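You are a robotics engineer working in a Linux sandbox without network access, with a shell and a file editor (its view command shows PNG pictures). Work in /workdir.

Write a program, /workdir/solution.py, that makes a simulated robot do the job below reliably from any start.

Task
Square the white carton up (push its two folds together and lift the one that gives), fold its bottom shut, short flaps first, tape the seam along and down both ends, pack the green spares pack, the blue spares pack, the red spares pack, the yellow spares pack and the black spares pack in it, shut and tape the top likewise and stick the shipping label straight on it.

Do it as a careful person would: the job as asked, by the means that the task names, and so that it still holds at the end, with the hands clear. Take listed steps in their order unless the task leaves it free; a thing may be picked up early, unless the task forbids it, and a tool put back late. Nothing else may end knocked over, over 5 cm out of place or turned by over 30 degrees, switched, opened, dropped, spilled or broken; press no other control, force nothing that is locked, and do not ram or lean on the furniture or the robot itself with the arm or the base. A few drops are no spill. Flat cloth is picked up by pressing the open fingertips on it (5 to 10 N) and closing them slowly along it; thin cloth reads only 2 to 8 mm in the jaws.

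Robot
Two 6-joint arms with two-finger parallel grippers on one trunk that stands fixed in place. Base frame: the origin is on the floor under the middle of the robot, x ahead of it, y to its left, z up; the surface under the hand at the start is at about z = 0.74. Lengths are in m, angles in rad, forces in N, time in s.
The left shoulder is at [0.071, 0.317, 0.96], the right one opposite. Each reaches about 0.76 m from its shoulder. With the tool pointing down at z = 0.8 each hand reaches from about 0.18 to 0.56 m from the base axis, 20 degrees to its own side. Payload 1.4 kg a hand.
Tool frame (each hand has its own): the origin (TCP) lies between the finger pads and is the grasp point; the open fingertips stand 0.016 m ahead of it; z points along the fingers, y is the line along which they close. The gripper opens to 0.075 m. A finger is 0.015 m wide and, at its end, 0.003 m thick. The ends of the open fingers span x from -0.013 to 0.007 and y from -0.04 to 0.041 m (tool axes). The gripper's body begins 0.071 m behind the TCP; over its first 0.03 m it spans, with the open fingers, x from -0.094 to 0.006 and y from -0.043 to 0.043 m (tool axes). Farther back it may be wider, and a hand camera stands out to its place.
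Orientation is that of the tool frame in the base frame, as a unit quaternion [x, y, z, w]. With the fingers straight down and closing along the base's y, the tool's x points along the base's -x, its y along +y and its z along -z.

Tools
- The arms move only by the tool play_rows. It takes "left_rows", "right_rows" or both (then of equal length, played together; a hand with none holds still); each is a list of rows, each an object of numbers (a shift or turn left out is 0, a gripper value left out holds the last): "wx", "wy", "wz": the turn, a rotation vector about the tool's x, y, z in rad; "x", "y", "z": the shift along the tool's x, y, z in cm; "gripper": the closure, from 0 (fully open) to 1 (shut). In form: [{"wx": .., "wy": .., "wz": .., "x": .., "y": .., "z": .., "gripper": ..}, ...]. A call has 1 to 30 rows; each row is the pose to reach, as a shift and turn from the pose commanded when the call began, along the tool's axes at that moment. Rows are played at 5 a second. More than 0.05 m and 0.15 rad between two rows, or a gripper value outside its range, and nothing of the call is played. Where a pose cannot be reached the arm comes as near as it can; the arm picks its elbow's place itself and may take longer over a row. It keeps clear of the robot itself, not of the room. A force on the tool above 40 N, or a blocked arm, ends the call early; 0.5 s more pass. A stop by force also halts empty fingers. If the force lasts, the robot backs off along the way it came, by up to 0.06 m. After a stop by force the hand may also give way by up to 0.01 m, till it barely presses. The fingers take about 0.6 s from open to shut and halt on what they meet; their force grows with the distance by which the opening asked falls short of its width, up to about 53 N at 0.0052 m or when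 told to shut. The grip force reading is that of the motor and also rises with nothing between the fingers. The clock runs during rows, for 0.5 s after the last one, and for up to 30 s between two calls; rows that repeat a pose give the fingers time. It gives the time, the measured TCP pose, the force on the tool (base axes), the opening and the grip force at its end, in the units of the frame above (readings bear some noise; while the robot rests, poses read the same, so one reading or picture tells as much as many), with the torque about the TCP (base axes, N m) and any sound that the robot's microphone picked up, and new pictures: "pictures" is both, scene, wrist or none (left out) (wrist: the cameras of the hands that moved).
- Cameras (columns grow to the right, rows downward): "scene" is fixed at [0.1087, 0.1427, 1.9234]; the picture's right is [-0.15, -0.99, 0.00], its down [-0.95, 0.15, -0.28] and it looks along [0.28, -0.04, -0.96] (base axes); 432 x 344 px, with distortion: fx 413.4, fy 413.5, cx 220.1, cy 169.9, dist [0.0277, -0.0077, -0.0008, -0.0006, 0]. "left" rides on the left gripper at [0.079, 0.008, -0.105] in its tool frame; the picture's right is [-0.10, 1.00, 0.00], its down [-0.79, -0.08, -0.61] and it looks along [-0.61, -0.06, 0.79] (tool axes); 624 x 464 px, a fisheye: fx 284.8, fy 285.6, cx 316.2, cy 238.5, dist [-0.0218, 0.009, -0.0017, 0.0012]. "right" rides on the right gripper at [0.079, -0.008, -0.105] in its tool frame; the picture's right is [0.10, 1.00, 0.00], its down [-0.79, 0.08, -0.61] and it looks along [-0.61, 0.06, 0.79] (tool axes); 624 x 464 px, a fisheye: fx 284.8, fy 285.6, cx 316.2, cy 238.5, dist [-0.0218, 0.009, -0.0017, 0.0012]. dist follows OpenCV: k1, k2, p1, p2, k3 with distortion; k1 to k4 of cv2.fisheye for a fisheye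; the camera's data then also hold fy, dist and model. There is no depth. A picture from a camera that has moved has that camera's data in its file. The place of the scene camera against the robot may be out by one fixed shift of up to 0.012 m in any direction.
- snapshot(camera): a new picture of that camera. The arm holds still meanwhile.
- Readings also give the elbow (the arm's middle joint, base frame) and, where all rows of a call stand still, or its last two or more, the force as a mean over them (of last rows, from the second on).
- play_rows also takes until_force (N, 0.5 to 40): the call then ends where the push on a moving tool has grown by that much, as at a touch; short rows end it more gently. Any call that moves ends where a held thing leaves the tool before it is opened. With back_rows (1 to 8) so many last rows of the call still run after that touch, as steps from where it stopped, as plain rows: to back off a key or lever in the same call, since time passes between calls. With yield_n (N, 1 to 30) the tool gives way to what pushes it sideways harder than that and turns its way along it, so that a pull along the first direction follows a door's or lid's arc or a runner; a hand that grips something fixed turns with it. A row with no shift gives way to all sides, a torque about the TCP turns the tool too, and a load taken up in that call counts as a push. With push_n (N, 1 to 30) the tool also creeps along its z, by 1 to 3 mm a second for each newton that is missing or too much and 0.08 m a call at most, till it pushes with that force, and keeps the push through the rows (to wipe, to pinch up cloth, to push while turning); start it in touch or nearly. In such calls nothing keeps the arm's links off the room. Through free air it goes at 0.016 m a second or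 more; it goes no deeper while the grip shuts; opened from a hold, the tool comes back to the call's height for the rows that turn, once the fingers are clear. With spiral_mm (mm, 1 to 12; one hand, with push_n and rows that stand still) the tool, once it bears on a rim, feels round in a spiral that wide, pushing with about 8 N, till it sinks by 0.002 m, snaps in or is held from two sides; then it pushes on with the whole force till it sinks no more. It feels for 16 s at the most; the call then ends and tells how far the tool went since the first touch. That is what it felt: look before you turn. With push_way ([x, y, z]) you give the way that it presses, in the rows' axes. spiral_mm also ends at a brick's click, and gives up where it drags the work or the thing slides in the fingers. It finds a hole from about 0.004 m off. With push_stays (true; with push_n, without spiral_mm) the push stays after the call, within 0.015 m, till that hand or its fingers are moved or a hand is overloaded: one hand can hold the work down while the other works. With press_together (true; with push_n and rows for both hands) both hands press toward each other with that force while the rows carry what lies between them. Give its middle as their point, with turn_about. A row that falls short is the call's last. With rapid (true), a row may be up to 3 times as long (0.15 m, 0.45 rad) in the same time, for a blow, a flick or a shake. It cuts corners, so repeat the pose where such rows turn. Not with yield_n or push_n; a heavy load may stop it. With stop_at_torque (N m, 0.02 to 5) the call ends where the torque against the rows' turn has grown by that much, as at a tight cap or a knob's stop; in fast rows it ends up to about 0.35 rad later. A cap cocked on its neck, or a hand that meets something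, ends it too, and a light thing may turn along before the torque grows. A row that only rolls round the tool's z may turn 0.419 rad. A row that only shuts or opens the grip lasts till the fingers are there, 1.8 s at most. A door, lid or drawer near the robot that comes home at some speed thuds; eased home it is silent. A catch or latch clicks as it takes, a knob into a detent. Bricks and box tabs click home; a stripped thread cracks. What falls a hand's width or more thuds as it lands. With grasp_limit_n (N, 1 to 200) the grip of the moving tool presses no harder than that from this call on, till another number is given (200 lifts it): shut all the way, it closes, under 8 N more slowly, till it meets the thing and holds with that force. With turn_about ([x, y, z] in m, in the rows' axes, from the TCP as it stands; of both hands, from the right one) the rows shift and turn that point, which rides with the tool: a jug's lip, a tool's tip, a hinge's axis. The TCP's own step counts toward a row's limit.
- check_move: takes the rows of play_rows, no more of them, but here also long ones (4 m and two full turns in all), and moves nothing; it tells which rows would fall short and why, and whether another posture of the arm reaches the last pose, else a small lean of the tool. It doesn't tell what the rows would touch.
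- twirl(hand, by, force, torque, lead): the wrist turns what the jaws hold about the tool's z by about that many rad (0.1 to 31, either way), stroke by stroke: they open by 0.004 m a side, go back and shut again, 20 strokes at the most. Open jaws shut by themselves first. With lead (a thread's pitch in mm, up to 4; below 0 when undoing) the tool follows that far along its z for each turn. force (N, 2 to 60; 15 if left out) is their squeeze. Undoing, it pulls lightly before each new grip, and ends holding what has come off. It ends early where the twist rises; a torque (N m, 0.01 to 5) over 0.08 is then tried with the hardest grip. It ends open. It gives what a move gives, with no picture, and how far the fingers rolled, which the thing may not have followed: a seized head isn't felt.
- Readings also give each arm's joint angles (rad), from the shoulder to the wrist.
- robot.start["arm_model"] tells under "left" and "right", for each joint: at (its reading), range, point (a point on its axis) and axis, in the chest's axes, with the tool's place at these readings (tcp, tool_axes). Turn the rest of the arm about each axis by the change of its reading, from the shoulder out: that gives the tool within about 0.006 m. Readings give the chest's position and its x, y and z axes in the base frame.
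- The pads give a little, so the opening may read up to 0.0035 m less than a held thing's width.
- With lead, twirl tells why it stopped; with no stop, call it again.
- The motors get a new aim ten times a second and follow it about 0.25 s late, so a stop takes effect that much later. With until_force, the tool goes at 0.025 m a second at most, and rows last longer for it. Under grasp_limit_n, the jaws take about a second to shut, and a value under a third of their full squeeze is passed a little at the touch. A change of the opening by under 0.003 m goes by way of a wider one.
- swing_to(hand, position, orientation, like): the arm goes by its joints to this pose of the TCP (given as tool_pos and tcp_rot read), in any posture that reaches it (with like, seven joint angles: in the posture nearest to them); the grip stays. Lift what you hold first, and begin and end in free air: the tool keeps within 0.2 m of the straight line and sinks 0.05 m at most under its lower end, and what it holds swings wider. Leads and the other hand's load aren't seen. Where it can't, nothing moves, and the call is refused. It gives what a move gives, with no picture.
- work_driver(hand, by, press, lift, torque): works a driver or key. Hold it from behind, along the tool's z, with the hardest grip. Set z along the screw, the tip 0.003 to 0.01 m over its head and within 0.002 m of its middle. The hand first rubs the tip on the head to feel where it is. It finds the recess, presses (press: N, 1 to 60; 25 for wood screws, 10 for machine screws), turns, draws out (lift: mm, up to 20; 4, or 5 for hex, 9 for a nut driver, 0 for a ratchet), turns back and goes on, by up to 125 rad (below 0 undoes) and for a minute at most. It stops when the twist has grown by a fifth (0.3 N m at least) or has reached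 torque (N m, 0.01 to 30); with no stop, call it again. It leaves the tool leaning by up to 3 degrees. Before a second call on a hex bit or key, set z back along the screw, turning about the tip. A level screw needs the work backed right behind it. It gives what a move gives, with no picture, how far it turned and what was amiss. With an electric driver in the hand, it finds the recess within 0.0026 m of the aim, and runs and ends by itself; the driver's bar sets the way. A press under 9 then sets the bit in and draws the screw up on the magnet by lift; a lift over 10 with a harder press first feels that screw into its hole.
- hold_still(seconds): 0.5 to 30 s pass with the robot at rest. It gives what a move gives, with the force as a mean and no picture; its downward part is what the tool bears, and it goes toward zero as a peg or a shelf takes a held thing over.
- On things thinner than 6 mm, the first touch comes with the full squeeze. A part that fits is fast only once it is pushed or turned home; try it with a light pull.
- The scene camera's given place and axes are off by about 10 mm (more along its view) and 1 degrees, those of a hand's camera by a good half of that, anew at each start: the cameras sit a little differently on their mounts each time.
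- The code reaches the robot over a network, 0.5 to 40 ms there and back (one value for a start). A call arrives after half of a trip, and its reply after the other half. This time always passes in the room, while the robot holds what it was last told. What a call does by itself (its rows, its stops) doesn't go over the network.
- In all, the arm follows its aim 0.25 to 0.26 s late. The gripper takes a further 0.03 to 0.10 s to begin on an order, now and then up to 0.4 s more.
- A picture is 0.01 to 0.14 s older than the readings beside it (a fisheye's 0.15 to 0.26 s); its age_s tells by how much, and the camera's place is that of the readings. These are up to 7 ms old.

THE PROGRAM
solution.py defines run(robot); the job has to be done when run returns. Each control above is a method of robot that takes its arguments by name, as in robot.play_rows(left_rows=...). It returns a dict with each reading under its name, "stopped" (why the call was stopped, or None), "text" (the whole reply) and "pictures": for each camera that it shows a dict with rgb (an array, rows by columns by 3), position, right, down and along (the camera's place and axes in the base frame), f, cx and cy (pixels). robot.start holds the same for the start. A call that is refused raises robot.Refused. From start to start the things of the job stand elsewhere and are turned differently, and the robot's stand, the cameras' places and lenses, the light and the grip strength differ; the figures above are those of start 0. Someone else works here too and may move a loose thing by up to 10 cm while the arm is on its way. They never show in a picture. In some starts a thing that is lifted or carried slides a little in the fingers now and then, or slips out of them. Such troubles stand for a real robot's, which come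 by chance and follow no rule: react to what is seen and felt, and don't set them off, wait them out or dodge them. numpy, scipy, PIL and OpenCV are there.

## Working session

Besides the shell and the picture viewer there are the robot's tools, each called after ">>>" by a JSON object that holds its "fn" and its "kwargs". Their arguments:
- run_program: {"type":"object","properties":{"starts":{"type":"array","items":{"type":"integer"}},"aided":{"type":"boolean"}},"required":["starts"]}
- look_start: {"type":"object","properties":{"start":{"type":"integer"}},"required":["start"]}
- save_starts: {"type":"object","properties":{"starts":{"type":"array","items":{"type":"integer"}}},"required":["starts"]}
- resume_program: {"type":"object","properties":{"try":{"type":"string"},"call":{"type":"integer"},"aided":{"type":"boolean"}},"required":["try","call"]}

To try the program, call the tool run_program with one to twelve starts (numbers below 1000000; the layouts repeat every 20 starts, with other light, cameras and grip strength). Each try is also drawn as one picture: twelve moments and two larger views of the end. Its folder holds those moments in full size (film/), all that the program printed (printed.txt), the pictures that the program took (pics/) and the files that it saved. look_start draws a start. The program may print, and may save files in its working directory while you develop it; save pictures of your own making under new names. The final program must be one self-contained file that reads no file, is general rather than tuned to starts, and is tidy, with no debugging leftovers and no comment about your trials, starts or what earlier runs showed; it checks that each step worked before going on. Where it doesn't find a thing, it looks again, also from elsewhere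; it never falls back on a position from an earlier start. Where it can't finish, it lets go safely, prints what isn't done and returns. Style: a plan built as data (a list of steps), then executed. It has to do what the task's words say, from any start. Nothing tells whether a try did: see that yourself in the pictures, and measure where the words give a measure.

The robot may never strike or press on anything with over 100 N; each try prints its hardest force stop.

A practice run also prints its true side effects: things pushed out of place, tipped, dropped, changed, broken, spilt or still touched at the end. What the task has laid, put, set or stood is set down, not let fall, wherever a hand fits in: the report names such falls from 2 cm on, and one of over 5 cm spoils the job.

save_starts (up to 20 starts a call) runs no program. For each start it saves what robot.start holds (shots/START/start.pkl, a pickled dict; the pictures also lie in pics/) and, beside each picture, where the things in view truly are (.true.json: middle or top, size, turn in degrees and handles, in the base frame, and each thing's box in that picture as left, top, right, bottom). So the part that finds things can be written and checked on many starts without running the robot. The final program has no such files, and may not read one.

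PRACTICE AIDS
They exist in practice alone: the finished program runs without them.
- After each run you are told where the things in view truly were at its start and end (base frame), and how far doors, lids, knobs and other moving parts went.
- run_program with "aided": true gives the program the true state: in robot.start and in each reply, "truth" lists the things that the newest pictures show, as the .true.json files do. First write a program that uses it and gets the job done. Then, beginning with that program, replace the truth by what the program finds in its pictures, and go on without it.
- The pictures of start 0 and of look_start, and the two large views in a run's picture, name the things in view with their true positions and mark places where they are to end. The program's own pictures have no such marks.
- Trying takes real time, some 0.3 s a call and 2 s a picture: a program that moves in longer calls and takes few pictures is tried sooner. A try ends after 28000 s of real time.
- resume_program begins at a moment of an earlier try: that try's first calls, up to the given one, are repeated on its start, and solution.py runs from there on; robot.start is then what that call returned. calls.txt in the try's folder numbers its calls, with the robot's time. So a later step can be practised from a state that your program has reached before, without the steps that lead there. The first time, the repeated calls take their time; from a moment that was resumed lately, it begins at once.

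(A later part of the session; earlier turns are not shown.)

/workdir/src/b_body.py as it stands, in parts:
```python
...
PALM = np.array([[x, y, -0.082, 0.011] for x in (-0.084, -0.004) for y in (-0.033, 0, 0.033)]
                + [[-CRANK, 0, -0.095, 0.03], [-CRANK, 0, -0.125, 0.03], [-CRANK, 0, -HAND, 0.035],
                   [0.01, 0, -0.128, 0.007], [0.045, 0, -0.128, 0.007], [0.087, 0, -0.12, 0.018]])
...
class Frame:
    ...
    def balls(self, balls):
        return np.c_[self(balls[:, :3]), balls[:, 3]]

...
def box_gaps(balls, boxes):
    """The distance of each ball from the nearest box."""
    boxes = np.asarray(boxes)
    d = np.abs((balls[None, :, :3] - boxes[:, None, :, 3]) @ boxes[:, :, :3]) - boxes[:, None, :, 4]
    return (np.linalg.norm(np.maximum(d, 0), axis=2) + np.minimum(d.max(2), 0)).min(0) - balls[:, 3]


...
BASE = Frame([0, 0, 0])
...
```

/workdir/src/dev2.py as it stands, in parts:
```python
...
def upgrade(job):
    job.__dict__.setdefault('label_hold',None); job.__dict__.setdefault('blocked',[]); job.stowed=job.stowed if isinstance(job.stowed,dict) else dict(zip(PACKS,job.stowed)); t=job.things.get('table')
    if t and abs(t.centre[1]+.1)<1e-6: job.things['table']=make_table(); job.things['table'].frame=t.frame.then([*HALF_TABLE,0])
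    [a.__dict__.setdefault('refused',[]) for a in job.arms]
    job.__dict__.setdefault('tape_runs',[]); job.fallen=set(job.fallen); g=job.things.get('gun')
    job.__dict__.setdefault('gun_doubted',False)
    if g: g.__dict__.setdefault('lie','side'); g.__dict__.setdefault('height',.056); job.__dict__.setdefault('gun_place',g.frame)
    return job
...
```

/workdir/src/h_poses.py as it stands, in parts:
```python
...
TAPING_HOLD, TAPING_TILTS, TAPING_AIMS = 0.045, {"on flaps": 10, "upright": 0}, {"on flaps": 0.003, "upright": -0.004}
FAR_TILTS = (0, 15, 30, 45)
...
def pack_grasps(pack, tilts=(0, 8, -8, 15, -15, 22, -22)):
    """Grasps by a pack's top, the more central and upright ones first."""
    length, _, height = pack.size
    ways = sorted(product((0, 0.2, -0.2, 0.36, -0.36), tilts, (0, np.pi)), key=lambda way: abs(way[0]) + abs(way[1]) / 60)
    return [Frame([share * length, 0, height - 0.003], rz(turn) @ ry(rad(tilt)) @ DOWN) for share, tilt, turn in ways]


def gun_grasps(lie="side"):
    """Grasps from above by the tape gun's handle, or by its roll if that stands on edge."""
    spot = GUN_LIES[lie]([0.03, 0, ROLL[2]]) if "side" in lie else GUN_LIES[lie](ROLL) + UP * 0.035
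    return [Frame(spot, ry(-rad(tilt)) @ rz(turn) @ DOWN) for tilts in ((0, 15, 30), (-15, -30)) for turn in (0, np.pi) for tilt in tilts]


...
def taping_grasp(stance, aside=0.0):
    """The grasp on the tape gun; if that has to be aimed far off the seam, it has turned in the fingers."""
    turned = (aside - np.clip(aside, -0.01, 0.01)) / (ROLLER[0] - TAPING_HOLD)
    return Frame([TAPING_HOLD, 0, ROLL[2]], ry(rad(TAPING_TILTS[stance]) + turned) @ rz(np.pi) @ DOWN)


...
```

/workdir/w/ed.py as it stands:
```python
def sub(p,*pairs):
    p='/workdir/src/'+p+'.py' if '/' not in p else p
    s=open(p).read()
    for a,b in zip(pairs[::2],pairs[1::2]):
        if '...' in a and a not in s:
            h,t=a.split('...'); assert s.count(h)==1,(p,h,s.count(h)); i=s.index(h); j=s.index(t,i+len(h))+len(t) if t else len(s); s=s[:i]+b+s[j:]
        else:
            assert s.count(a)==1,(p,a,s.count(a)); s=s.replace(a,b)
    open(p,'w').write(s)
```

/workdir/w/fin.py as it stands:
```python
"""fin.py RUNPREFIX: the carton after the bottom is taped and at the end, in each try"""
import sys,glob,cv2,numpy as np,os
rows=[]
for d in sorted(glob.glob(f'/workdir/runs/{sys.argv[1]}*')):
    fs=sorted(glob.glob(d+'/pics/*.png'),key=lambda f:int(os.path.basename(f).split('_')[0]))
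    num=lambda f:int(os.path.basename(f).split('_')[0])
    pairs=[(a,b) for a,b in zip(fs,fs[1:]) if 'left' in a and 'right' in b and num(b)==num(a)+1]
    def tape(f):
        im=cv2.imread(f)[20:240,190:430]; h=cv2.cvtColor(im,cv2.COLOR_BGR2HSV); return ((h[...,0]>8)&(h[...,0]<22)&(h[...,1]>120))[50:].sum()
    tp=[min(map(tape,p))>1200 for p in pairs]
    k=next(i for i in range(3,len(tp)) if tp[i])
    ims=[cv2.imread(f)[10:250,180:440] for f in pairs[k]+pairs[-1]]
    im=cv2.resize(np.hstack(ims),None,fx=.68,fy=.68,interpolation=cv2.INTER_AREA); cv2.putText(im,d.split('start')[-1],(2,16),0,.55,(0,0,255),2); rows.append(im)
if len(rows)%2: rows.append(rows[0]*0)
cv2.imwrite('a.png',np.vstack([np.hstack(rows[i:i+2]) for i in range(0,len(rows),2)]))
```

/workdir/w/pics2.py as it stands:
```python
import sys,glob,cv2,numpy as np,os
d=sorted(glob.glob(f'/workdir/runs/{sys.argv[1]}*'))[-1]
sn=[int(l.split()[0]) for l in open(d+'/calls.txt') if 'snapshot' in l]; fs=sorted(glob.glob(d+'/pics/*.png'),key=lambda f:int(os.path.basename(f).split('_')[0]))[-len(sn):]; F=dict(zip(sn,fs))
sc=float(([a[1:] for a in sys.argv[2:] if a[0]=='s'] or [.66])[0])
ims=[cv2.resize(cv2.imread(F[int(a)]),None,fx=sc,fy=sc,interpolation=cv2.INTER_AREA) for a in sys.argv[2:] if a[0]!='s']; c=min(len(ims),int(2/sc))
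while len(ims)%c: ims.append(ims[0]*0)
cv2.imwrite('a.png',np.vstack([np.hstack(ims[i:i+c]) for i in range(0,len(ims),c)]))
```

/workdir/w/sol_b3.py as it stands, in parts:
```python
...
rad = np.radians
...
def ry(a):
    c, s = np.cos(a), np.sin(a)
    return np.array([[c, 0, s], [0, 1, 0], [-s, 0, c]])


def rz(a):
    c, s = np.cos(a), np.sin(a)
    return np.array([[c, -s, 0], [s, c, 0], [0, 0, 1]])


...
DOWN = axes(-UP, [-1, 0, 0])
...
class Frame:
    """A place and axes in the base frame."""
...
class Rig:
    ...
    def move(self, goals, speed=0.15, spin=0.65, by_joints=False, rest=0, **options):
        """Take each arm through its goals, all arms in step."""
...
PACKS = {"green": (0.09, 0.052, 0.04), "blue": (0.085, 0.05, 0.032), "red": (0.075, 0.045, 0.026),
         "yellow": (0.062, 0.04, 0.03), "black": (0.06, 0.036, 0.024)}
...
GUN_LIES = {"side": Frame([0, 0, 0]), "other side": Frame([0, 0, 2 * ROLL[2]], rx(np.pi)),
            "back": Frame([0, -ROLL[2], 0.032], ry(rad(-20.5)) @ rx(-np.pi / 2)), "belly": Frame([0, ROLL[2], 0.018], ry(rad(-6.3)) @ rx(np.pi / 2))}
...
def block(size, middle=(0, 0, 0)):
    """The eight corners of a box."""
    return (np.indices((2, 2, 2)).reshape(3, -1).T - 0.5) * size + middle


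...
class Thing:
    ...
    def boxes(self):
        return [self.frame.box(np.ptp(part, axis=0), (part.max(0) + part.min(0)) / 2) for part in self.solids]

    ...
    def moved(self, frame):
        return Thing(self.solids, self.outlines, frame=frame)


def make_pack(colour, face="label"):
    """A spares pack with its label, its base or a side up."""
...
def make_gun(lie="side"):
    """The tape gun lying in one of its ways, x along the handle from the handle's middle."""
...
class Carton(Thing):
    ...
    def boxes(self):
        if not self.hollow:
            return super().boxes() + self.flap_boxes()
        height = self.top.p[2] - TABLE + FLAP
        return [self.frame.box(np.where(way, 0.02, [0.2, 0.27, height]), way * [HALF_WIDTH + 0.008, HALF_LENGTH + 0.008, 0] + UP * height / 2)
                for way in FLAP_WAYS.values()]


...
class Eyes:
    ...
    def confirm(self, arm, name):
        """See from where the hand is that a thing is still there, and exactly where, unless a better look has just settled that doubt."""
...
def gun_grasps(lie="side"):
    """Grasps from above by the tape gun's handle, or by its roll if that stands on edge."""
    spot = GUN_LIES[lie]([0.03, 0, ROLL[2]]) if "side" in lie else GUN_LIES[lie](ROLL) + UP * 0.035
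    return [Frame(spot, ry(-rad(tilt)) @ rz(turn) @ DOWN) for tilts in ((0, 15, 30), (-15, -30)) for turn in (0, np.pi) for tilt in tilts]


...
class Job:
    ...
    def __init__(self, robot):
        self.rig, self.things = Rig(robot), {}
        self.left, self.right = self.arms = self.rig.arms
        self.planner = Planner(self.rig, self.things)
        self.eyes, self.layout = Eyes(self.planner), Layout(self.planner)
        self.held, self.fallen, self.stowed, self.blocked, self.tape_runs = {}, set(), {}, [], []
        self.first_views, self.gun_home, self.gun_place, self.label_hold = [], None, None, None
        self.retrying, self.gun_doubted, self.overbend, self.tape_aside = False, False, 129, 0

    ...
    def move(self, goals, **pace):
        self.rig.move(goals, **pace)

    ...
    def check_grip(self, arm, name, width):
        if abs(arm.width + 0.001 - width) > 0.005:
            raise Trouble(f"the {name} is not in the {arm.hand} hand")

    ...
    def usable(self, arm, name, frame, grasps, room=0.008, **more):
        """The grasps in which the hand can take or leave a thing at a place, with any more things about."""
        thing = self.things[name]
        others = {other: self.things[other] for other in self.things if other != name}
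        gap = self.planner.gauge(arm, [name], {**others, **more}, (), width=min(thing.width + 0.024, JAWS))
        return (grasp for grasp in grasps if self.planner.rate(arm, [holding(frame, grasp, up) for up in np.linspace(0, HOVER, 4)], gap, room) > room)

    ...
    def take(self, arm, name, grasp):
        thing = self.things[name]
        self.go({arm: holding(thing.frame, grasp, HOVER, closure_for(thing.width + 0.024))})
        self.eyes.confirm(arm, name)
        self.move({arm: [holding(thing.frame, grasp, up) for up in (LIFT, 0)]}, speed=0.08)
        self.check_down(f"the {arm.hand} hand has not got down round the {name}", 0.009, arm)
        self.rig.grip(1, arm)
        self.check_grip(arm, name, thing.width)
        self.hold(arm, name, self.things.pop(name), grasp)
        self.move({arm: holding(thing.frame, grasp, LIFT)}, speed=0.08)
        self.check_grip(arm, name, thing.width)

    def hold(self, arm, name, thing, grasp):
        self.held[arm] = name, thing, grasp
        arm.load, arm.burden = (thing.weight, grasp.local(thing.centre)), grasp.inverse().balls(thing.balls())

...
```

View /workdir/runs/123_start140/film.png

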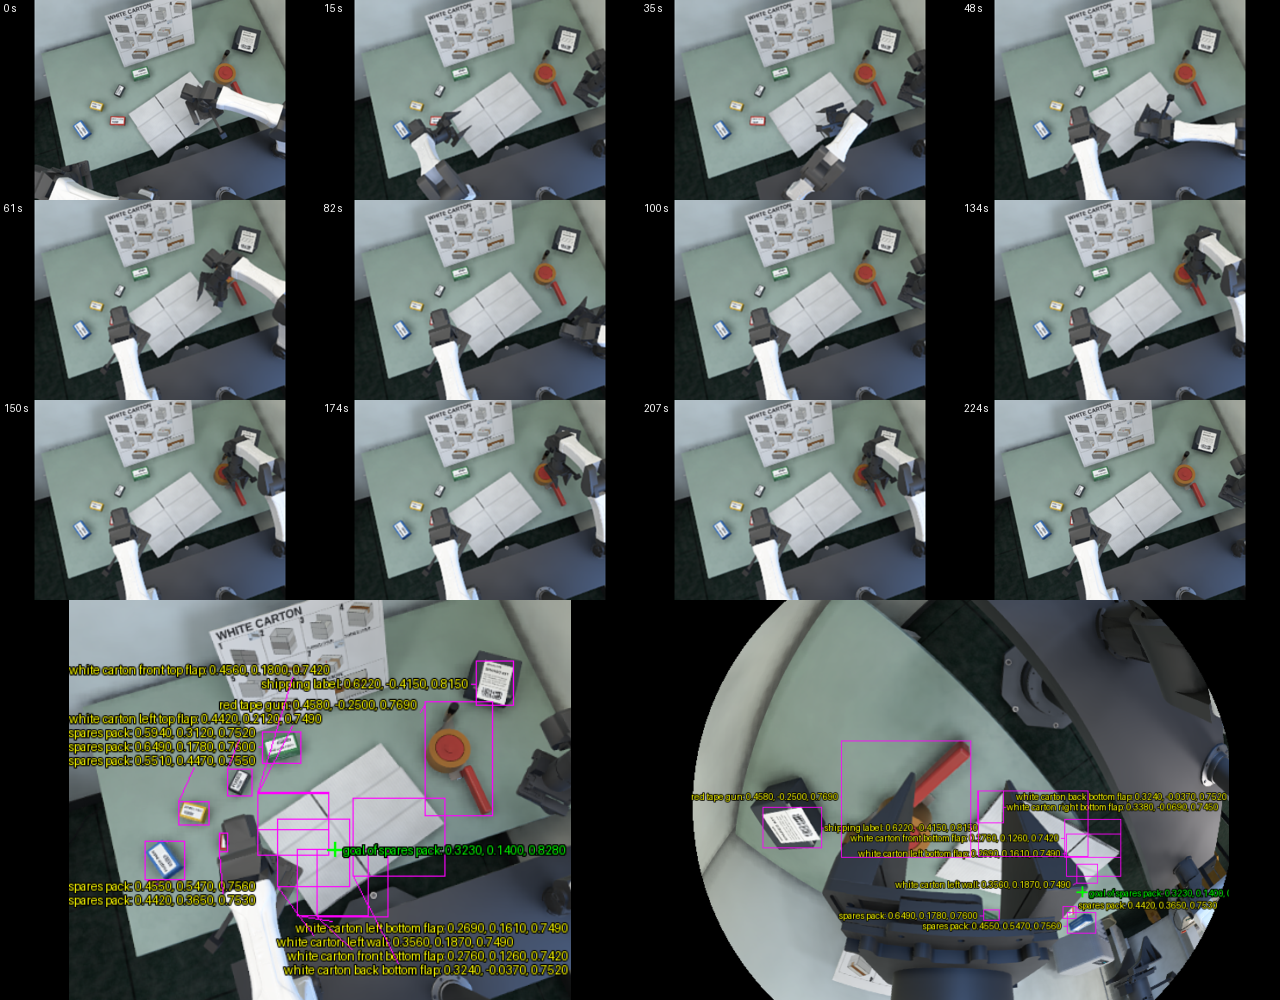

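```bash
cd /workdir/w; python pics2.py 119_start140 78 s0.6; cp a.png b.png; python pics2.py 123_start140 78 85 s0.6; python -c "
import cv2,numpy as np
cv2.imwrite('a.png',np.hstack([cv2.imread('b.png'),cv2.imread('a.png')]))"; cat ../src/b_body.py | sed -n 40,79p; sed -n 1,181p ../src/d_see.py
```

```text
    def balls(self, balls):
        return np.c_[self(balls[:, :3]), balls[:, 3]]

    def inverse(self):
        return Frame(-self.p @ self.R, self.R.T)


def standing(x, y, yaw, z=TABLE):
    return Frame([x, y, z], rz(yaw))


def hand_balls(width):
    """Balls (middle and radius, tool axes) that outline a hand opened this wide."""
    finger = FINGER + [0, width / 2, 0, 0]
    return np.r_[finger, finger * [1, -1, 1, 1], PALM]


def arm_balls(hand, q):
    """Balls that outline an arm up to its wrist, and balls for its palm with the room that the robot leaves round it."""
    (_, elbow, _, knuckle, tcp), R = arm_points(hand, q)
    frames = [Frame(joint, rz(q[0]) @ ry(pitch)) for joint, pitch in zip((elbow, elbow, knuckle), np.cumsum(q[1:4]))]
    return np.vstack([frame.balls(balls) for frame, balls in zip(frames, LIMBS)]), Frame(tcp, R).balls(PALM + [0, 0, 0, 0.005])


def box_gaps(balls, boxes):
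    """The distance of each ball from the nearest box."""
    boxes = np.asarray(boxes)
    d = np.abs((balls[None, :, :3] - boxes[:, None, :, 3]) @ boxes[:, :, :3]) - boxes[:, None, :, 4]
    return (np.linalg.norm(np.maximum(d, 0), axis=2) + np.minimum(d.max(2), 0)).min(0) - balls[:, 3]


def ball_gaps(balls, others):
    """The distance of each ball from the nearest of the others."""
    return (np.linalg.norm(balls[:, None, :3] - others[:, :3], axis=2) - others[:, 3]).min(1) - balls[:, 3]


BASE = Frame([0, 0, 0])
TRUNK = [BASE.box([0.325, 0.89, 0.06], [0, 0, 0.83]), BASE.box([0.12, 0.12, 1.5], [-0.05, 0, 0.75]), BASE.box([0.2, 0.28, 0.16], [-0.04, 0, 1.45]),
         *(BASE.box(size, [x, y * side, 0.89]) for side in (1, -1) for size, x, y in (([0.08, 0.08, 0.06], 0.06, 0.3), ([0.05, 0.01, 0.06], 0.1, 0.412)))]
from c_cam import *
from e_world import *

CELL = 0.003
GREENNESS, WARMTH = np.float32([-0.6, 1, -0.4]), np.float32([1, 0, -1])
CARD_TINT = np.float32([0.37, 0.25, 0.33])
HUES = {"red": (0, 24), "tape": (32, 16), "yellow": (49, 16), "green": (135, 40), "blue": (212, 30)}


def near(value, width):
    return np.clip(2 - 2 * np.abs(value) / width, 0, 1)


def ramp(value, zero, one):
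    return np.clip((value - zero) / (one - zero), 0, 1)


def log_colours(rgb, blur):
    return np.log(cv2.GaussianBlur(rgb.astype(np.float32), (0, 0), blur) + 2)


def table_colour(camera):
    """The colour that the bare table has in this camera: the commonest pale green at table height."""
    seen = camera.sample(grid(np.arange(0.2, 0.7, 0.005), np.arange(-0.45, 0.6, 0.005), TABLE), log_colours(camera.rgb, 1.5)).reshape(-1, 3)
    seen = seen[(seen[:, 1] > np.log(60)) & (np.abs(seen @ WARMTH + 0.07) < 0.25)]
    counts, bins = np.histogram(seen @ GREENNESS, np.arange(0.08, 0.22, 0.005))
    like = np.abs(seen @ GREENNESS - bins[np.argmax(np.convolve(counts, np.ones(5), "same"))]) < 0.02
    return np.median(seen[like], 0)


class View(Camera):
    """A hand's picture with maps (0 to 255) of what looks like bare table, white card and so on, and of what is not hidden."""

    def __init__(self, arm, picture, table):
        super().__init__(picture, *arm.camera(arm.q))
        self.arm, self.q = arm, arm.q
        self.log = log_colours(self.rgb, 0.7) - table
        tint = cv2.GaussianBlur(self.log, (0, 0), 0.8)
        green, warm, light = tint @ GREENNESS, tint @ WARMTH, tint[..., 1]
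        hue, depth, value = cv2.split(cv2.cvtColor(np.exp(self.log - CARD_TINT), cv2.COLOR_RGB2HSV))
        maps = {look: near(wrap(hue - middle, 360), width) * ramp(depth, 0.27, 0.42) * ramp(value, 0.1, 0.18) for look, (middle, width) in HUES.items()}
        maps["table"] = ramp(green, -0.06, -0.02) * ramp(green, 0.105, 0.06) * near(warm, 0.2) * near(light + 0.2, 0.9)
        maps["wall"] = ramp(green, 0.005, -0.025) * ramp(green, -0.2, -0.16) * near(warm, 0.5) * ramp(light, -0.85, -0.6)
        maps["card"] = near(green + 0.115, 0.085) * near(warm - 0.03, 0.25) * ramp(light, -0.5, -0.3)
        maps["black"] = ramp(value, 0.5, 0.35) * ramp(depth, 0.5, 0.35) * (1 - maps["table"])
        maps["pale"] = ramp(value, 0.5, 0.7) * ramp(depth, 0.4, 0.25) * (1 - maps["table"])
        self.maps = {look: np.uint8(255 * share) for look, share in maps.items()}
        self.green, self.clear = green, cv2.erode(np.uint8(self.rgb.max(2) > 7), np.ones((3, 3)))

    def map(self, look):
        return 255 - self.maps[look[4:]] if look.startswith("not ") else self.maps[look]

    def cover(self, *bodies):
        """A mask of the pixels that convex bodies, given by their corners, cover."""
        mask = np.zeros_like(self.clear)
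        for corners in bodies:
            points = np.linspace(corners[:, None], corners, 9 if len(corners) < 50 else 4).reshape(-1, 3)
            sight = (points - self.p) @ self.R
            points = points[sight[:, 2] > 0.1 * np.linalg.norm(sight, axis=1)]
            if len(points) > 2:
                cv2.fillConvexPoly(mask, cv2.convexHull(self.pixels(points).astype(np.int32)), 1)
        return mask

    def hide(self, *bodies):
        self.clear &= ~self.cover(*bodies)

    def hide_balls(self, balls):
        for ball, distance in zip(balls, np.linalg.norm(balls[:, :3] - self.p, axis=1)):
            if (ball[:3] - self.p) @ self.R[:, 2] > 0.1 * distance:
                cv2.circle(self.clear, self.pixels(ball[:3]).astype(int).tolist(), int(self.f[0] * (ball[3] + 0.012) / distance), 0, -1)

    def shows(self, look, points):
        """How much each point of a grid looks like this (0 to 1), or nan where it is hidden."""
        return np.where(self.sample(points, self.clear), self.sample(points, self.map(look)) / 255, np.nan)

    def silhouette(self, corners):
        """The pairs of corners that bound a convex body in this picture."""
        d = corners - self.p
        d /= np.linalg.norm(d, axis=1)[:, None]
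        d = d @ axes(d.sum(0), self.R[:, 0] + self.R[:, 1] * 0.01)
        hull = cv2.convexHull((1000 * d[:, :2] / np.maximum(d[:, 2:], 0.02)).astype(np.float32), returnPoints=False)[:, 0]
        return np.c_[hull, np.roll(hull, -1)]

    def within(self, corners):
        """A mask of the pixels inside a convex body's silhouette, which the lens bends."""
        ends = corners[self.silhouette(corners)]
        rim = self.pixels(np.linspace(ends[:, 0], ends[:, 1], 12, axis=1).reshape(-1, 3))
        return cv2.fillPoly(np.zeros_like(self.clear), [rim.astype(np.int32)], 1) & self.cover(corners)

    def edges(self, frame, outline, reach):
        """Where the picture shows an outline: the edges' ends (in the frame's axes) and the rays to them (camera axes)."""
        corners, inside, outside = outline
        ends = corners[self.silhouette(frame(corners))]
        counts = np.round(np.linalg.norm(ends[:, 1] - ends[:, 0], axis=1) / 0.008).astype(int)
        share = np.concatenate([(np.arange(n) + 1) / (n + 1) for n in counts])[:, None]
        ends = np.repeat(ends, counts, axis=0)
        a, b = frame(ends[:, 0]), frame(ends[:, 1])
        uv = self.pixels(a + share * (b - a))
        along = self.pixels(a + (share + 1e-3) * (b - a)) - uv
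        normal = along[:, ::-1] * [1, -1] / np.linalg.norm(along, axis=1)[:, None]
        steps = np.arange(-reach, reach + 1.0)

        def across(image, offset):
            at = (uv[:, None] + normal[:, None] * (steps + offset)[:, None]).astype(np.float32)
            return cv2.remap(image, at[..., 0], at[..., 1], cv2.INTER_LINEAR).astype(float)

        inner, outer = (np.array([sum(across(self.map(look), side * k) for k in (2.5, 3.5, 5)) / 765 for look in (inside, outside)]) for side in (-1, 1))
        contrast = (inner[0] - outer[0] + outer[1] - inner[1]) / 2
        slope = np.linalg.norm(across(self.log, 0.7) - across(self.log, -0.7), axis=2)
        worth = (np.minimum(inner[0], outer[1]) > 0.45) * (contrast - 0.25) * np.sqrt(slope) * (1 - 0.3 * (steps / reach) ** 2) * across(self.clear, 0)
        if outside == "table":
            worth *= ramp(np.abs(sum(across(self.green, k) - across(self.green, -k) for k in (2.5, 4, 5.5))) / 3, 0.025, 0.06)
        row, best = np.arange(len(uv)), np.argmax(worth[:, 1:-1], 1) + 1
        low, top, high = (slope[row, best + k] for k in (-1, 0, 1))
        found = (worth[row, best] > 0) & (top > 0.03)
        shift = steps[best] + np.clip(0.5 * (high - low) / np.maximum(2 * top - low - high, 1e-6), -1, 1)
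        return ends[found], self.rays(uv + normal * shift[:, None])[found]


def search(views, pattern, low, high, yaws, level=TABLE):
    """How well (0 to 1) the views show a pattern at the best place in an area, and that place."""
    pad = int(max(np.linalg.norm(points, axis=1).max() for *_, points in pattern) / CELL) + 2
    xs, ys = (a + CELL * np.arange(-pad, (b - a) / CELL + pad) for a, b in zip(low, high))
    layers = {}
    for height in {height for _, height, _ in pattern}:
        cells, looks = grid(xs, ys, level + height), {look for look, other, _ in pattern if other == height}
        sums, weight = dict.fromkeys(looks, 0.003), 0.01
        for view in views:
            sight, uv = cells - view.p, view.pixels(cells).astype(np.float32)
            worth = cv2.remap(view.clear, uv, None, cv2.INTER_NEAREST) * np.minimum(0.285 * sight[..., 2] / np.sum(sight ** 2, -1), 1) ** 2
            sums = {look: sums[look] + worth / 255 * cv2.remap(view.map(look), uv, None, cv2.INTER_LINEAR) for look in looks}
            weight = weight + worth
        layers.update({(look, height): np.float32(sums[look] / weight) for look in looks})
    best = -1, None
    for yaw in yaws:
        match = 1
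        for look, height, points in pattern:
            kernel = np.zeros((2 * pad + 1,) * 2, np.float32)
            np.add.at(kernel, tuple(np.round(points @ rz(yaw).T / CELL + pad).astype(int).T[:2]), 1 / len(points))
            match = match * np.maximum(cv2.matchTemplate(layers[look, height], kernel, cv2.TM_CCORR), 0) ** (1 / len(pattern))
        i, j = np.unravel_index(np.argmax(match), match.shape)
        if match[i, j] > best[0]:
            best = match[i, j], standing(xs[i + pad], ys[j + pad], yaw, level)
    return best


def fit(views, things, reaches, extra=np.zeros(0), place_cameras=lambda extra: []):
    """Shift and turn things on the table, and with them any unknowns of the cameras, till their outlines match the views.

    place_cameras applies those unknowns and gives how unlikely they are. The result is, for each thing, how many points
    of its outline match.
    """
    start = np.array([[*thing.frame.p[:2], thing.frame.yaw] for thing in things])
    levels = np.array([thing.frame.p[2] for thing in things])
    values = np.r_[start.ravel(), extra]
    for reach in reaches:
        found = [(i, k, *view.edges(thing.frame, outline, reach)) for i, view in enumerate(views) for k, thing in enumerate(things) for outline in thing.outlines]
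        of_view, of_thing = (np.concatenate([np.full(len(item[3]), item[n]) for item in found]) for n in (0, 1))
        ends, rays = (np.concatenate([item[n] for item in found]) for n in (2, 3))

        def misses(values):
            x, y, yaw = values[:start.size].reshape(-1, 3)[of_thing].T[..., None]
            c, s = np.cos(yaw), np.sin(yaw)
            sight = np.stack([x + c * ends[..., 0] - s * ends[..., 1], y + s * ends[..., 0] + c * ends[..., 1], levels[of_thing, None] + ends[..., 2]], -1)
            sight -= np.array([view.p for view in views])[of_view, None]
            normal = np.cross(sight[:, 0], sight[:, 1])
            return 290 * np.einsum("ni,nij,nj->n", normal, np.array([view.R for view in views])[of_view], rays) / np.linalg.norm(normal, axis=1)

        def residuals(values, weights):
            doubts = place_cameras(values[start.size:])
            return np.r_[weights * misses(values), doubts, ((values[:start.size].reshape(-1, 3) - start) / [0.03, 0.03, 0.3]).ravel()]

        for _ in range(4):
            weights = 0.5 / np.hypot(reach / 6, misses(values))
            r = residuals(values, weights)
            J = np.array([residuals(values + step, weights) - r for step in 1e-6 * np.eye(len(values))]).T / 1e-6
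            values = values - np.linalg.solve(J.T @ J, J.T @ r)
            place_cameras(values[start.size:])
        for thing, place, level in zip(things, values[:start.size].reshape(-1, 3), levels):
            thing.frame = standing(*place, level)
    return np.bincount(of_thing, np.abs(misses(values)) < 2, len(things))
```

View /workdir/w/a.png

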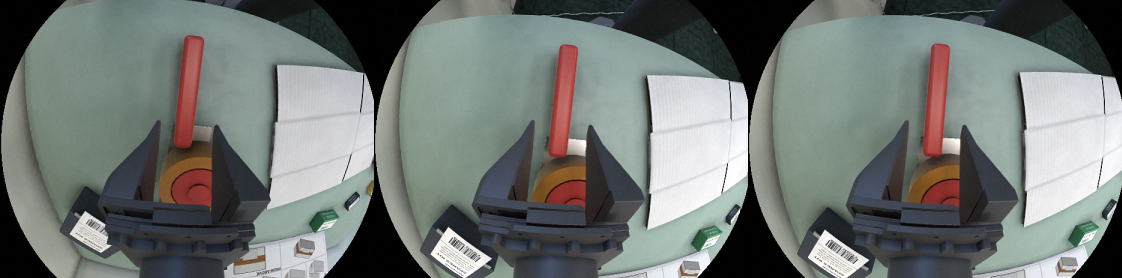

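```bash
cd /workdir/w; sed -n 1,22p ../src/b_body.py; sed -n 55,60p ../src/h_poses.py; grep -n "FAR_TILTS =" ../src/*.py; python - <<'E'
import sys; sys.path[:0]=['/workdir/src']
from n_run import *
for lie in GUN_LIES:
    g=make_gun(lie); g.frame=BASE
    print(lie,[round(1000*box_gaps(gr.balls(PALM),g.boxes()).min()) for gr in gun_grasps(lie)])
g=make_gun(); g.frame=BASE
print([round(1000*box_gaps(taping_grasp(s).balls(PALM),g.boxes()).min()) for s in TAPING_TILTS])
for c in PACKS:
  for face in('label','side'):
    p=make_pack(c,face); p.frame=BASE
    G=pack_grasps(p,FAR_TILTS); print(c,face,len(G),min(round(1000*box_gaps(gr.balls(PALM),p.boxes()).min()) for gr in G))
E
```

```text
from a_base import *

FINGER = np.array([[0.002, 0.0015, 0.013, 0.003], [-0.005, 0.0015, 0.013, 0.003], [-0.018, 0.002, -0.003, 0.003],
                   [0.003, 0.004, -0.02, 0.004], [-0.033, 0.003, -0.02, 0.004], [0, 0.01, -0.04, 0.006],
                   [-0.055, 0.006, -0.042, 0.006], [0, 0.018, -0.062, 0.008], [-0.045, 0.018, -0.062, 0.008],
                   [-0.089, 0.012, -0.058, 0.008]])
PALM = np.array([[x, y, -0.082, 0.011] for x in (-0.084, -0.004) for y in (-0.033, 0, 0.033)]
                + [[-CRANK, 0, -0.095, 0.03], [-CRANK, 0, -0.125, 0.03], [-CRANK, 0, -HAND, 0.035],
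                   [0.01, 0, -0.128, 0.007], [0.045, 0, -0.128, 0.007], [0.087, 0, -0.12, 0.018]])


# Balls that outline the upper arm and the forearm, from the elbow, and the wrist's housing, from the knuckle.
LIMBS = [np.array(balls) / 1000 for balls in (
    [[0, 0, -264, 55], [0, 0, -198, 38], [-2, 0, -132, 37], [0, -12, -56, 40], [-6, 2, -5, 48]],
    [[-12, -27, -3, 46], [-67, -17, 40, 45], [-60, 12, 90, 42], [-65, 31, 117, 38], [-50, -4, 140, 34], [-59, -1, 175, 45], [-59, -2, 196, 47], [-54, -15, 237, 40]],
    [[-59, 10, -18, 45], [-60, -20, 5, 37]])]


class Frame:
    """A place and axes in the base frame."""

    def __init__(self, p, R=np.eye(3)):
def pack_grasps(pack, tilts=(0, 8, -8, 15, -15, 22, -22)):
    """Grasps by a pack's top, the more central and upright ones first."""
    length, _, height = pack.size
    ways = sorted(product((0, 0.2, -0.2, 0.36, -0.36), tilts, (0, np.pi)), key=lambda way: abs(way[0]) + abs(way[1]) / 60)
    return [Frame([share * length, 0, height - 0.003], rz(turn) @ ry(rad(tilt)) @ DOWN) for share, tilt, turn in ways]

../src/h_poses.py:4:FAR_TILTS = (0, 15, 30, 45)
side [37, 51, 44, 49, 32, 14, 18, -10, 47, 14]
other side [37, 51, 44, 49, 32, 14, 18, -10, 47, 14]
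back [4, 12, 24, 23, 39, 40, -11, -31, 9, 1]
belly [48, 51, 45, 48, 43, 40, 43, 40, 51, 45]
[47, 49]
green label 40 9
green side 40 9
blue label 40 12
blue side 40 12
red label 40 17
red side 40 17
yellow label 40 26
yellow side 40 26
black label 40 27
black side 40 27
```

```bash
cd /workdir/w; python - <<'E'
from ed import *
sub('h_poses',
'''    """Grasps from above by the tape gun's handle, or by its roll if that stands on edge."""
''','''    """Grasps from above by the tape gun's handle, or by its roll if that stands on edge, with the palm clear of it."""
''',
'''    return [Frame(spot, ry(-rad(tilt)) @ rz(turn) @ DOWN) for tilts in ((0, 15, 30), (-15, -30)) for turn in (0, np.pi) for tilt in tilts]
''','''    grasps = [Frame(spot, ry(-rad(tilt)) @ rz(turn) @ DOWN) for tilts in ((0, 15, 30), (-15, -30)) for turn in (0, np.pi) for tilt in tilts]
    boxes = make_gun(lie).moved(BASE).boxes()
    return [grasp for grasp in grasps if box_gaps(grasp.balls(PALM), boxes).min() > 0]
''')
sub('j_job',
'''        self.held, self.fallen, self.stowed, self.blocked, self.tape_runs = {}, set(), {}, [], []
''','''        self.held, self.fallen, self.stowed = {}, set(), {}
        self.missed, self.blocked, self.tape_runs = [], [], []
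''',
'''        """The grasps in which the hand can take or leave a thing at a place, with any more things about."""
        thing = self.things[name]
''','''        """The grasps in which the hand can take or leave a thing at a place, with any more things about; none that has missed twice running."""
        thing = self.things[name]
        grasps = (grasp for grasp in grasps if sum(np.allclose(grasp(block(1)), missed(block(1))) for missed in self.missed) < 2)
''',
'''        self.eyes.confirm(arm, name)
        self.move({arm: [holding''','''        self.eyes.confirm(arm, name)
        self.missed.append(grasp)
        self.move({arm: [holding''',
'''        self.check_grip(arm, name, thing.width)
        self.hold(arm, name, self.things.pop(name), grasp)
''','''        self.check_grip(arm, name, thing.width)
        self.missed.clear()
        self.hold(arm, name, self.things.pop(name), grasp)
''')
sub('dev2',"job.__dict__.setdefault('gun_doubted',False)","job.__dict__.setdefault('gun_doubted',False); job.__dict__.setdefault('missed',[])")
E
python build.py; python fin.py 123_; nproc; (time timeout 550 python dry2.py) 2>&1 | grep -v '^ *$' | cut -c1-200
```

```text
lines 2553 longest 165 twice set() unused []
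2
0:p(37,15,17) s(42,0,0) t(42,0,0) b(47,-8,4) p(44,8,0) t(47,-11,0) l(42,0,0) G(52,-36,-130) spare 0.036 DONE sim 897 calls 351 cpu 26
1:p(36,5,1) s(42,0,0) t(42,0,0) b(47,-8,4) p(44,8,0) t(47,-11,0) l(42,0,0) G(26,-37,-100) spare 0.058 DONE sim 861 calls 337 cpu 21
2: [2 28s sim 13]p(39,28,21) s(42,8,0) t(40,4,0) b(47,-4,10) p(44,8,0) t(47,-8,4) l(48,8,0) G(49,-39,60) spare 0.002 DONE sim 899 calls 347 cpu 55
   clamp:110 r hit 0.001; clamp:112 r hit 0.002; slide:162 r box 0.0
3:p(35,19,1) s(44,4,0) t(42,0,0) b(47,-8,4) p(44,8,0) t(47,-10,0) l(48,8,0) G(23,-22,-90) spare 0.051 DONE sim 849 calls 324 cpu 29
   slide:162 r box 0.0; peel_label:16 r hit -0.007
4:p(40,9,0) s(42,0,0) t(42,0,0) b(47,-8,4) p(44,8,0) t(47,-11,0) l(42,0,0) G(31,-33,-100) spare 0.037 DONE sim 863 calls 332 cpu 23
5:p(41,13,-11) s(42,0,0) t(42,0,0) b(47,-8,4) p(44,8,0) t(47,-10,0) l(36,0,0) G(56,-30,-90) spare 0.016 DONE sim 841 calls 325 cpu 34
6:p(39,21,19) s(42,0,0) t(42,0,0) b(43,-6,4) p(42,8,0) t(47,-10,0) l(42,4,0) G(31,-24,-100) spare 0.018 DONE sim 889 calls 352 cpu 33
   roll:291 r hit 0.002; slide:162 r box 0.001; peel_label:16 r hit -0.004
7:p(45,14,2) s(42,0,0) t(42,0,0) b(47,-8,4) p(44,8,0) t(47,-11,0) l(42,0,0) G(34,-30,-80) spare 0.022 DONE sim 884 calls 329 cpu 28
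   peel_label:16 r hit -0.009
8:p(50,19,0) s(44,4,0) t(42,0,0) b(47,-8,4) p(44,8,0) t(47,-11,0) l(42,0,0) G(32,-25,-70) spare 0.015 DONE sim 924 calls 345 cpu 40
   peel_label:16 r hit -0.008
9:p(34,23,-2) s(44,4,0) t(40,0,0) b(43,-6,4) p(44,8,0) t(47,-8,4) l(42,8,0) G(23,-19,-70) spare 0.023 DONE sim 866 calls 337 cpu 37
   unclamp:117 r hit -0.01; run_gun:332 r hit -0.003; roll:291 r hit 0.0; slide:162 r m 0.012; slide:162 r box 0.0; unclamp:117 r m 0.012; peel_label:16 r hit 0.001
10:p(38,7,-15) s(42,0,0) t(42,0,0) b(47,-8,4) p(44,8,0) t(47,-11,0) l(42,0,0) G(25,-30,-80) spare 0.038 DONE sim 949 calls 367 cpu 28
   peel_label:16 r hit -0.008
11:p(39,3,15) s(42,0,0) t(42,0,0) b(47,-8,4) p(44,8,0) t(47,-11,0) l(42,0,0) G(37,-39,-100) spare 0.035 DONE sim 856 calls 338 cpu 23
12:p(44,3,-14) s(42,0,0) t(42,0,0) b(47,-8,4) p(44,8,0) t(47,-11,0) l(42,0,0) G(40,-40,-110) spare 0.036 DONE sim 898 calls 355 cpu 26
13:p(35,4,20) s(40,0,0) t(42,0,0) b(45,-8,4) p(44,8,0) t(45,-10,0) l(42,0,0) G(26,-37,-100) spare 0.046 DONE sim 839 calls 332 cpu 25
   slide:162 r box 0.003; peel_label:16 r hit -0.009
14:p(40,5,7) s(42,0,0) t(42,0,0) b(47,-8,4) p(44,8,0) t(47,-11,0) l(42,0,0) G(44,-39,-110) spare 0.036 DONE sim 964 calls 379 cpu 32
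   unclamp:117 l hit 0.003
15: [2 19s sim 12]p(41,30,-1) s(44,4,0) t(42,0,0) b(47,-4,10) p(44,8,0) t(47,-11,0) l(45,8,0) G(29,-19,-80) spare 0.021 DONE sim 862 calls 325 cpu 42
   slide:162 r box -0.021
16: [3 17s sim 204]p(48,16,20) s(44,8,0) t(42,0,0) b(45,-8,4) p(44,8,0) t(45,-10,0) l(42,0,0) G(47,-43,70) spare 0.008 DONE sim 1015 calls 390 cpu 47
   slide:162 r box -0.011
17:p(39,6,9) s(42,0,0) t(42,0,0) b(47,-8,4) p(44,8,0) t(47,-11,0) l(42,0,0) G(44,-37,-120) spare 0.036 DONE sim 863 calls 336 cpu 22
18:p(35,9,0) s(42,0,0) t(42,0,0) b(47,-8,4) p(44,8,0) t(47,-11,0) l(42,0,0) G(26,-33,-100) spare 0.060 DONE sim 848 calls 328 cpu 23
19:p(40,14,0) s(42,0,0) t(42,0,0) b(47,-4,10) p(44,8,0) t(47,-10,0) l(36,0,0) G(29,-30,-90) spare 0.038 DONE sim 835 calls 325 cpu 23
real	5m10.647s
user	10m11.471s
sys	0m1.717sTraceback (most recent call last):
  File "/workdir/w/fin.py", line 11, in <module>
    k=next(i for i in range(3,len(tp)) if tp[i])
StopIteration
```

View /workdir/w/a.png

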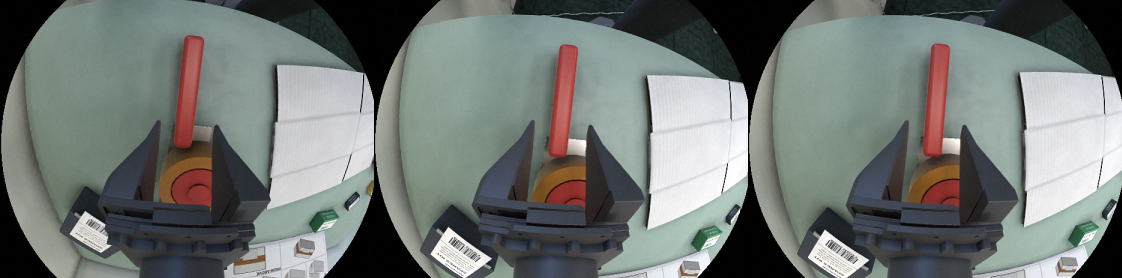

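```bash
cd /workdir/w; cat fin.py; python fin.py '123_start1[56]'
```

```text
"""fin.py RUNPREFIX: the carton after the bottom is taped and at the end, in each try"""
import sys,glob,cv2,numpy as np,os
rows=[]
for d in sorted(glob.glob(f'/workdir/runs/{sys.argv[1]}*')):
    fs=sorted(glob.glob(d+'/pics/*.png'),key=lambda f:int(os.path.basename(f).split('_')[0]))
    num=lambda f:int(os.path.basename(f).split('_')[0])
    pairs=[(a,b) for a,b in zip(fs,fs[1:]) if 'left' in a and 'right' in b and num(b)==num(a)+1]
    def tape(f):
        im=cv2.imread(f)[20:240,190:430]; h=cv2.cvtColor(im,cv2.COLOR_BGR2HSV); return ((h[...,0]>8)&(h[...,0]<22)&(h[...,1]>120))[50:].sum()
    tp=[min(map(tape,p))>1200 for p in pairs]
    k=next(i for i in range(3,len(tp)) if tp[i])
    ims=[cv2.imread(f)[10:250,180:440] for f in pairs[k]+pairs[-1]]
    im=cv2.resize(np.hstack(ims),None,fx=.68,fy=.68,interpolation=cv2.INTER_AREA); cv2.putText(im,d.split('start')[-1],(2,16),0,.55,(0,0,255),2); rows.append(im)
if len(rows)%2: rows.append(rows[0]*0)
cv2.imwrite('a.png',np.vstack([np.hstack(rows[i:i+2]) for i in range(0,len(rows),2)]))
```

View /workdir/w/a.png

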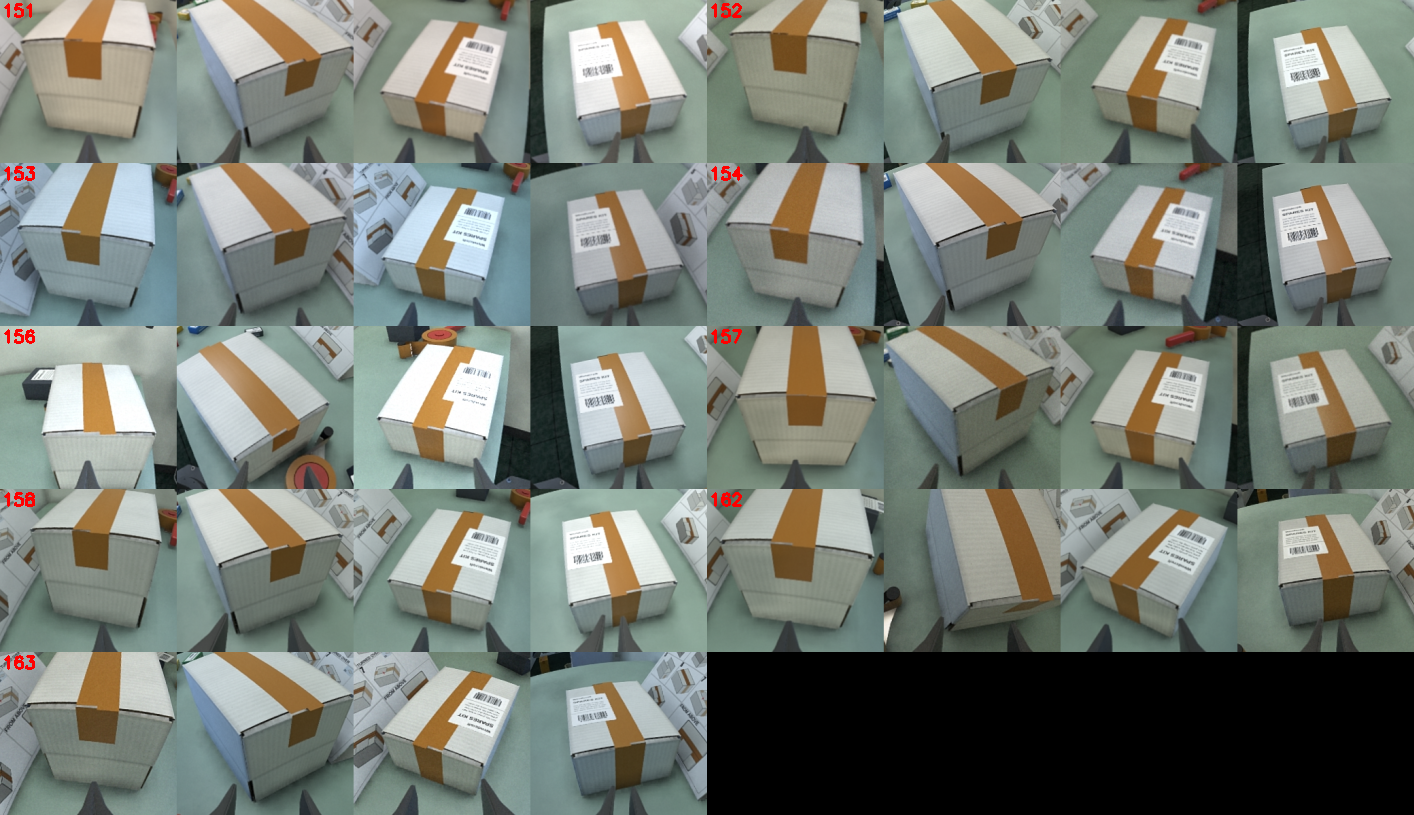

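```bash
cd /workdir/w; python - <<'E'
L=[l.split() for l in open('/workdir/runs/123_start156/calls.txt')]
print(' '.join(l[0] for l in L if l[3]=='snapshot' and 300<int(l[0])<600))
E
```

```text
301 320 321 324 325 331 332 335 336 339 340 346 347 350 351 354 355 362 365 372 378 398 399 402 403 409 410 413 414 420 421 427 434 444 451 464 467 474 484 491 501 508 518 523 526 537 544 554 555 564 565 569 570 577 578 581 582
```

```bash
cd /workdir/w; python pics2.py 123_start156 320 321 324 325 398 399 413 414 s0.5
```

```text
(no output)
```

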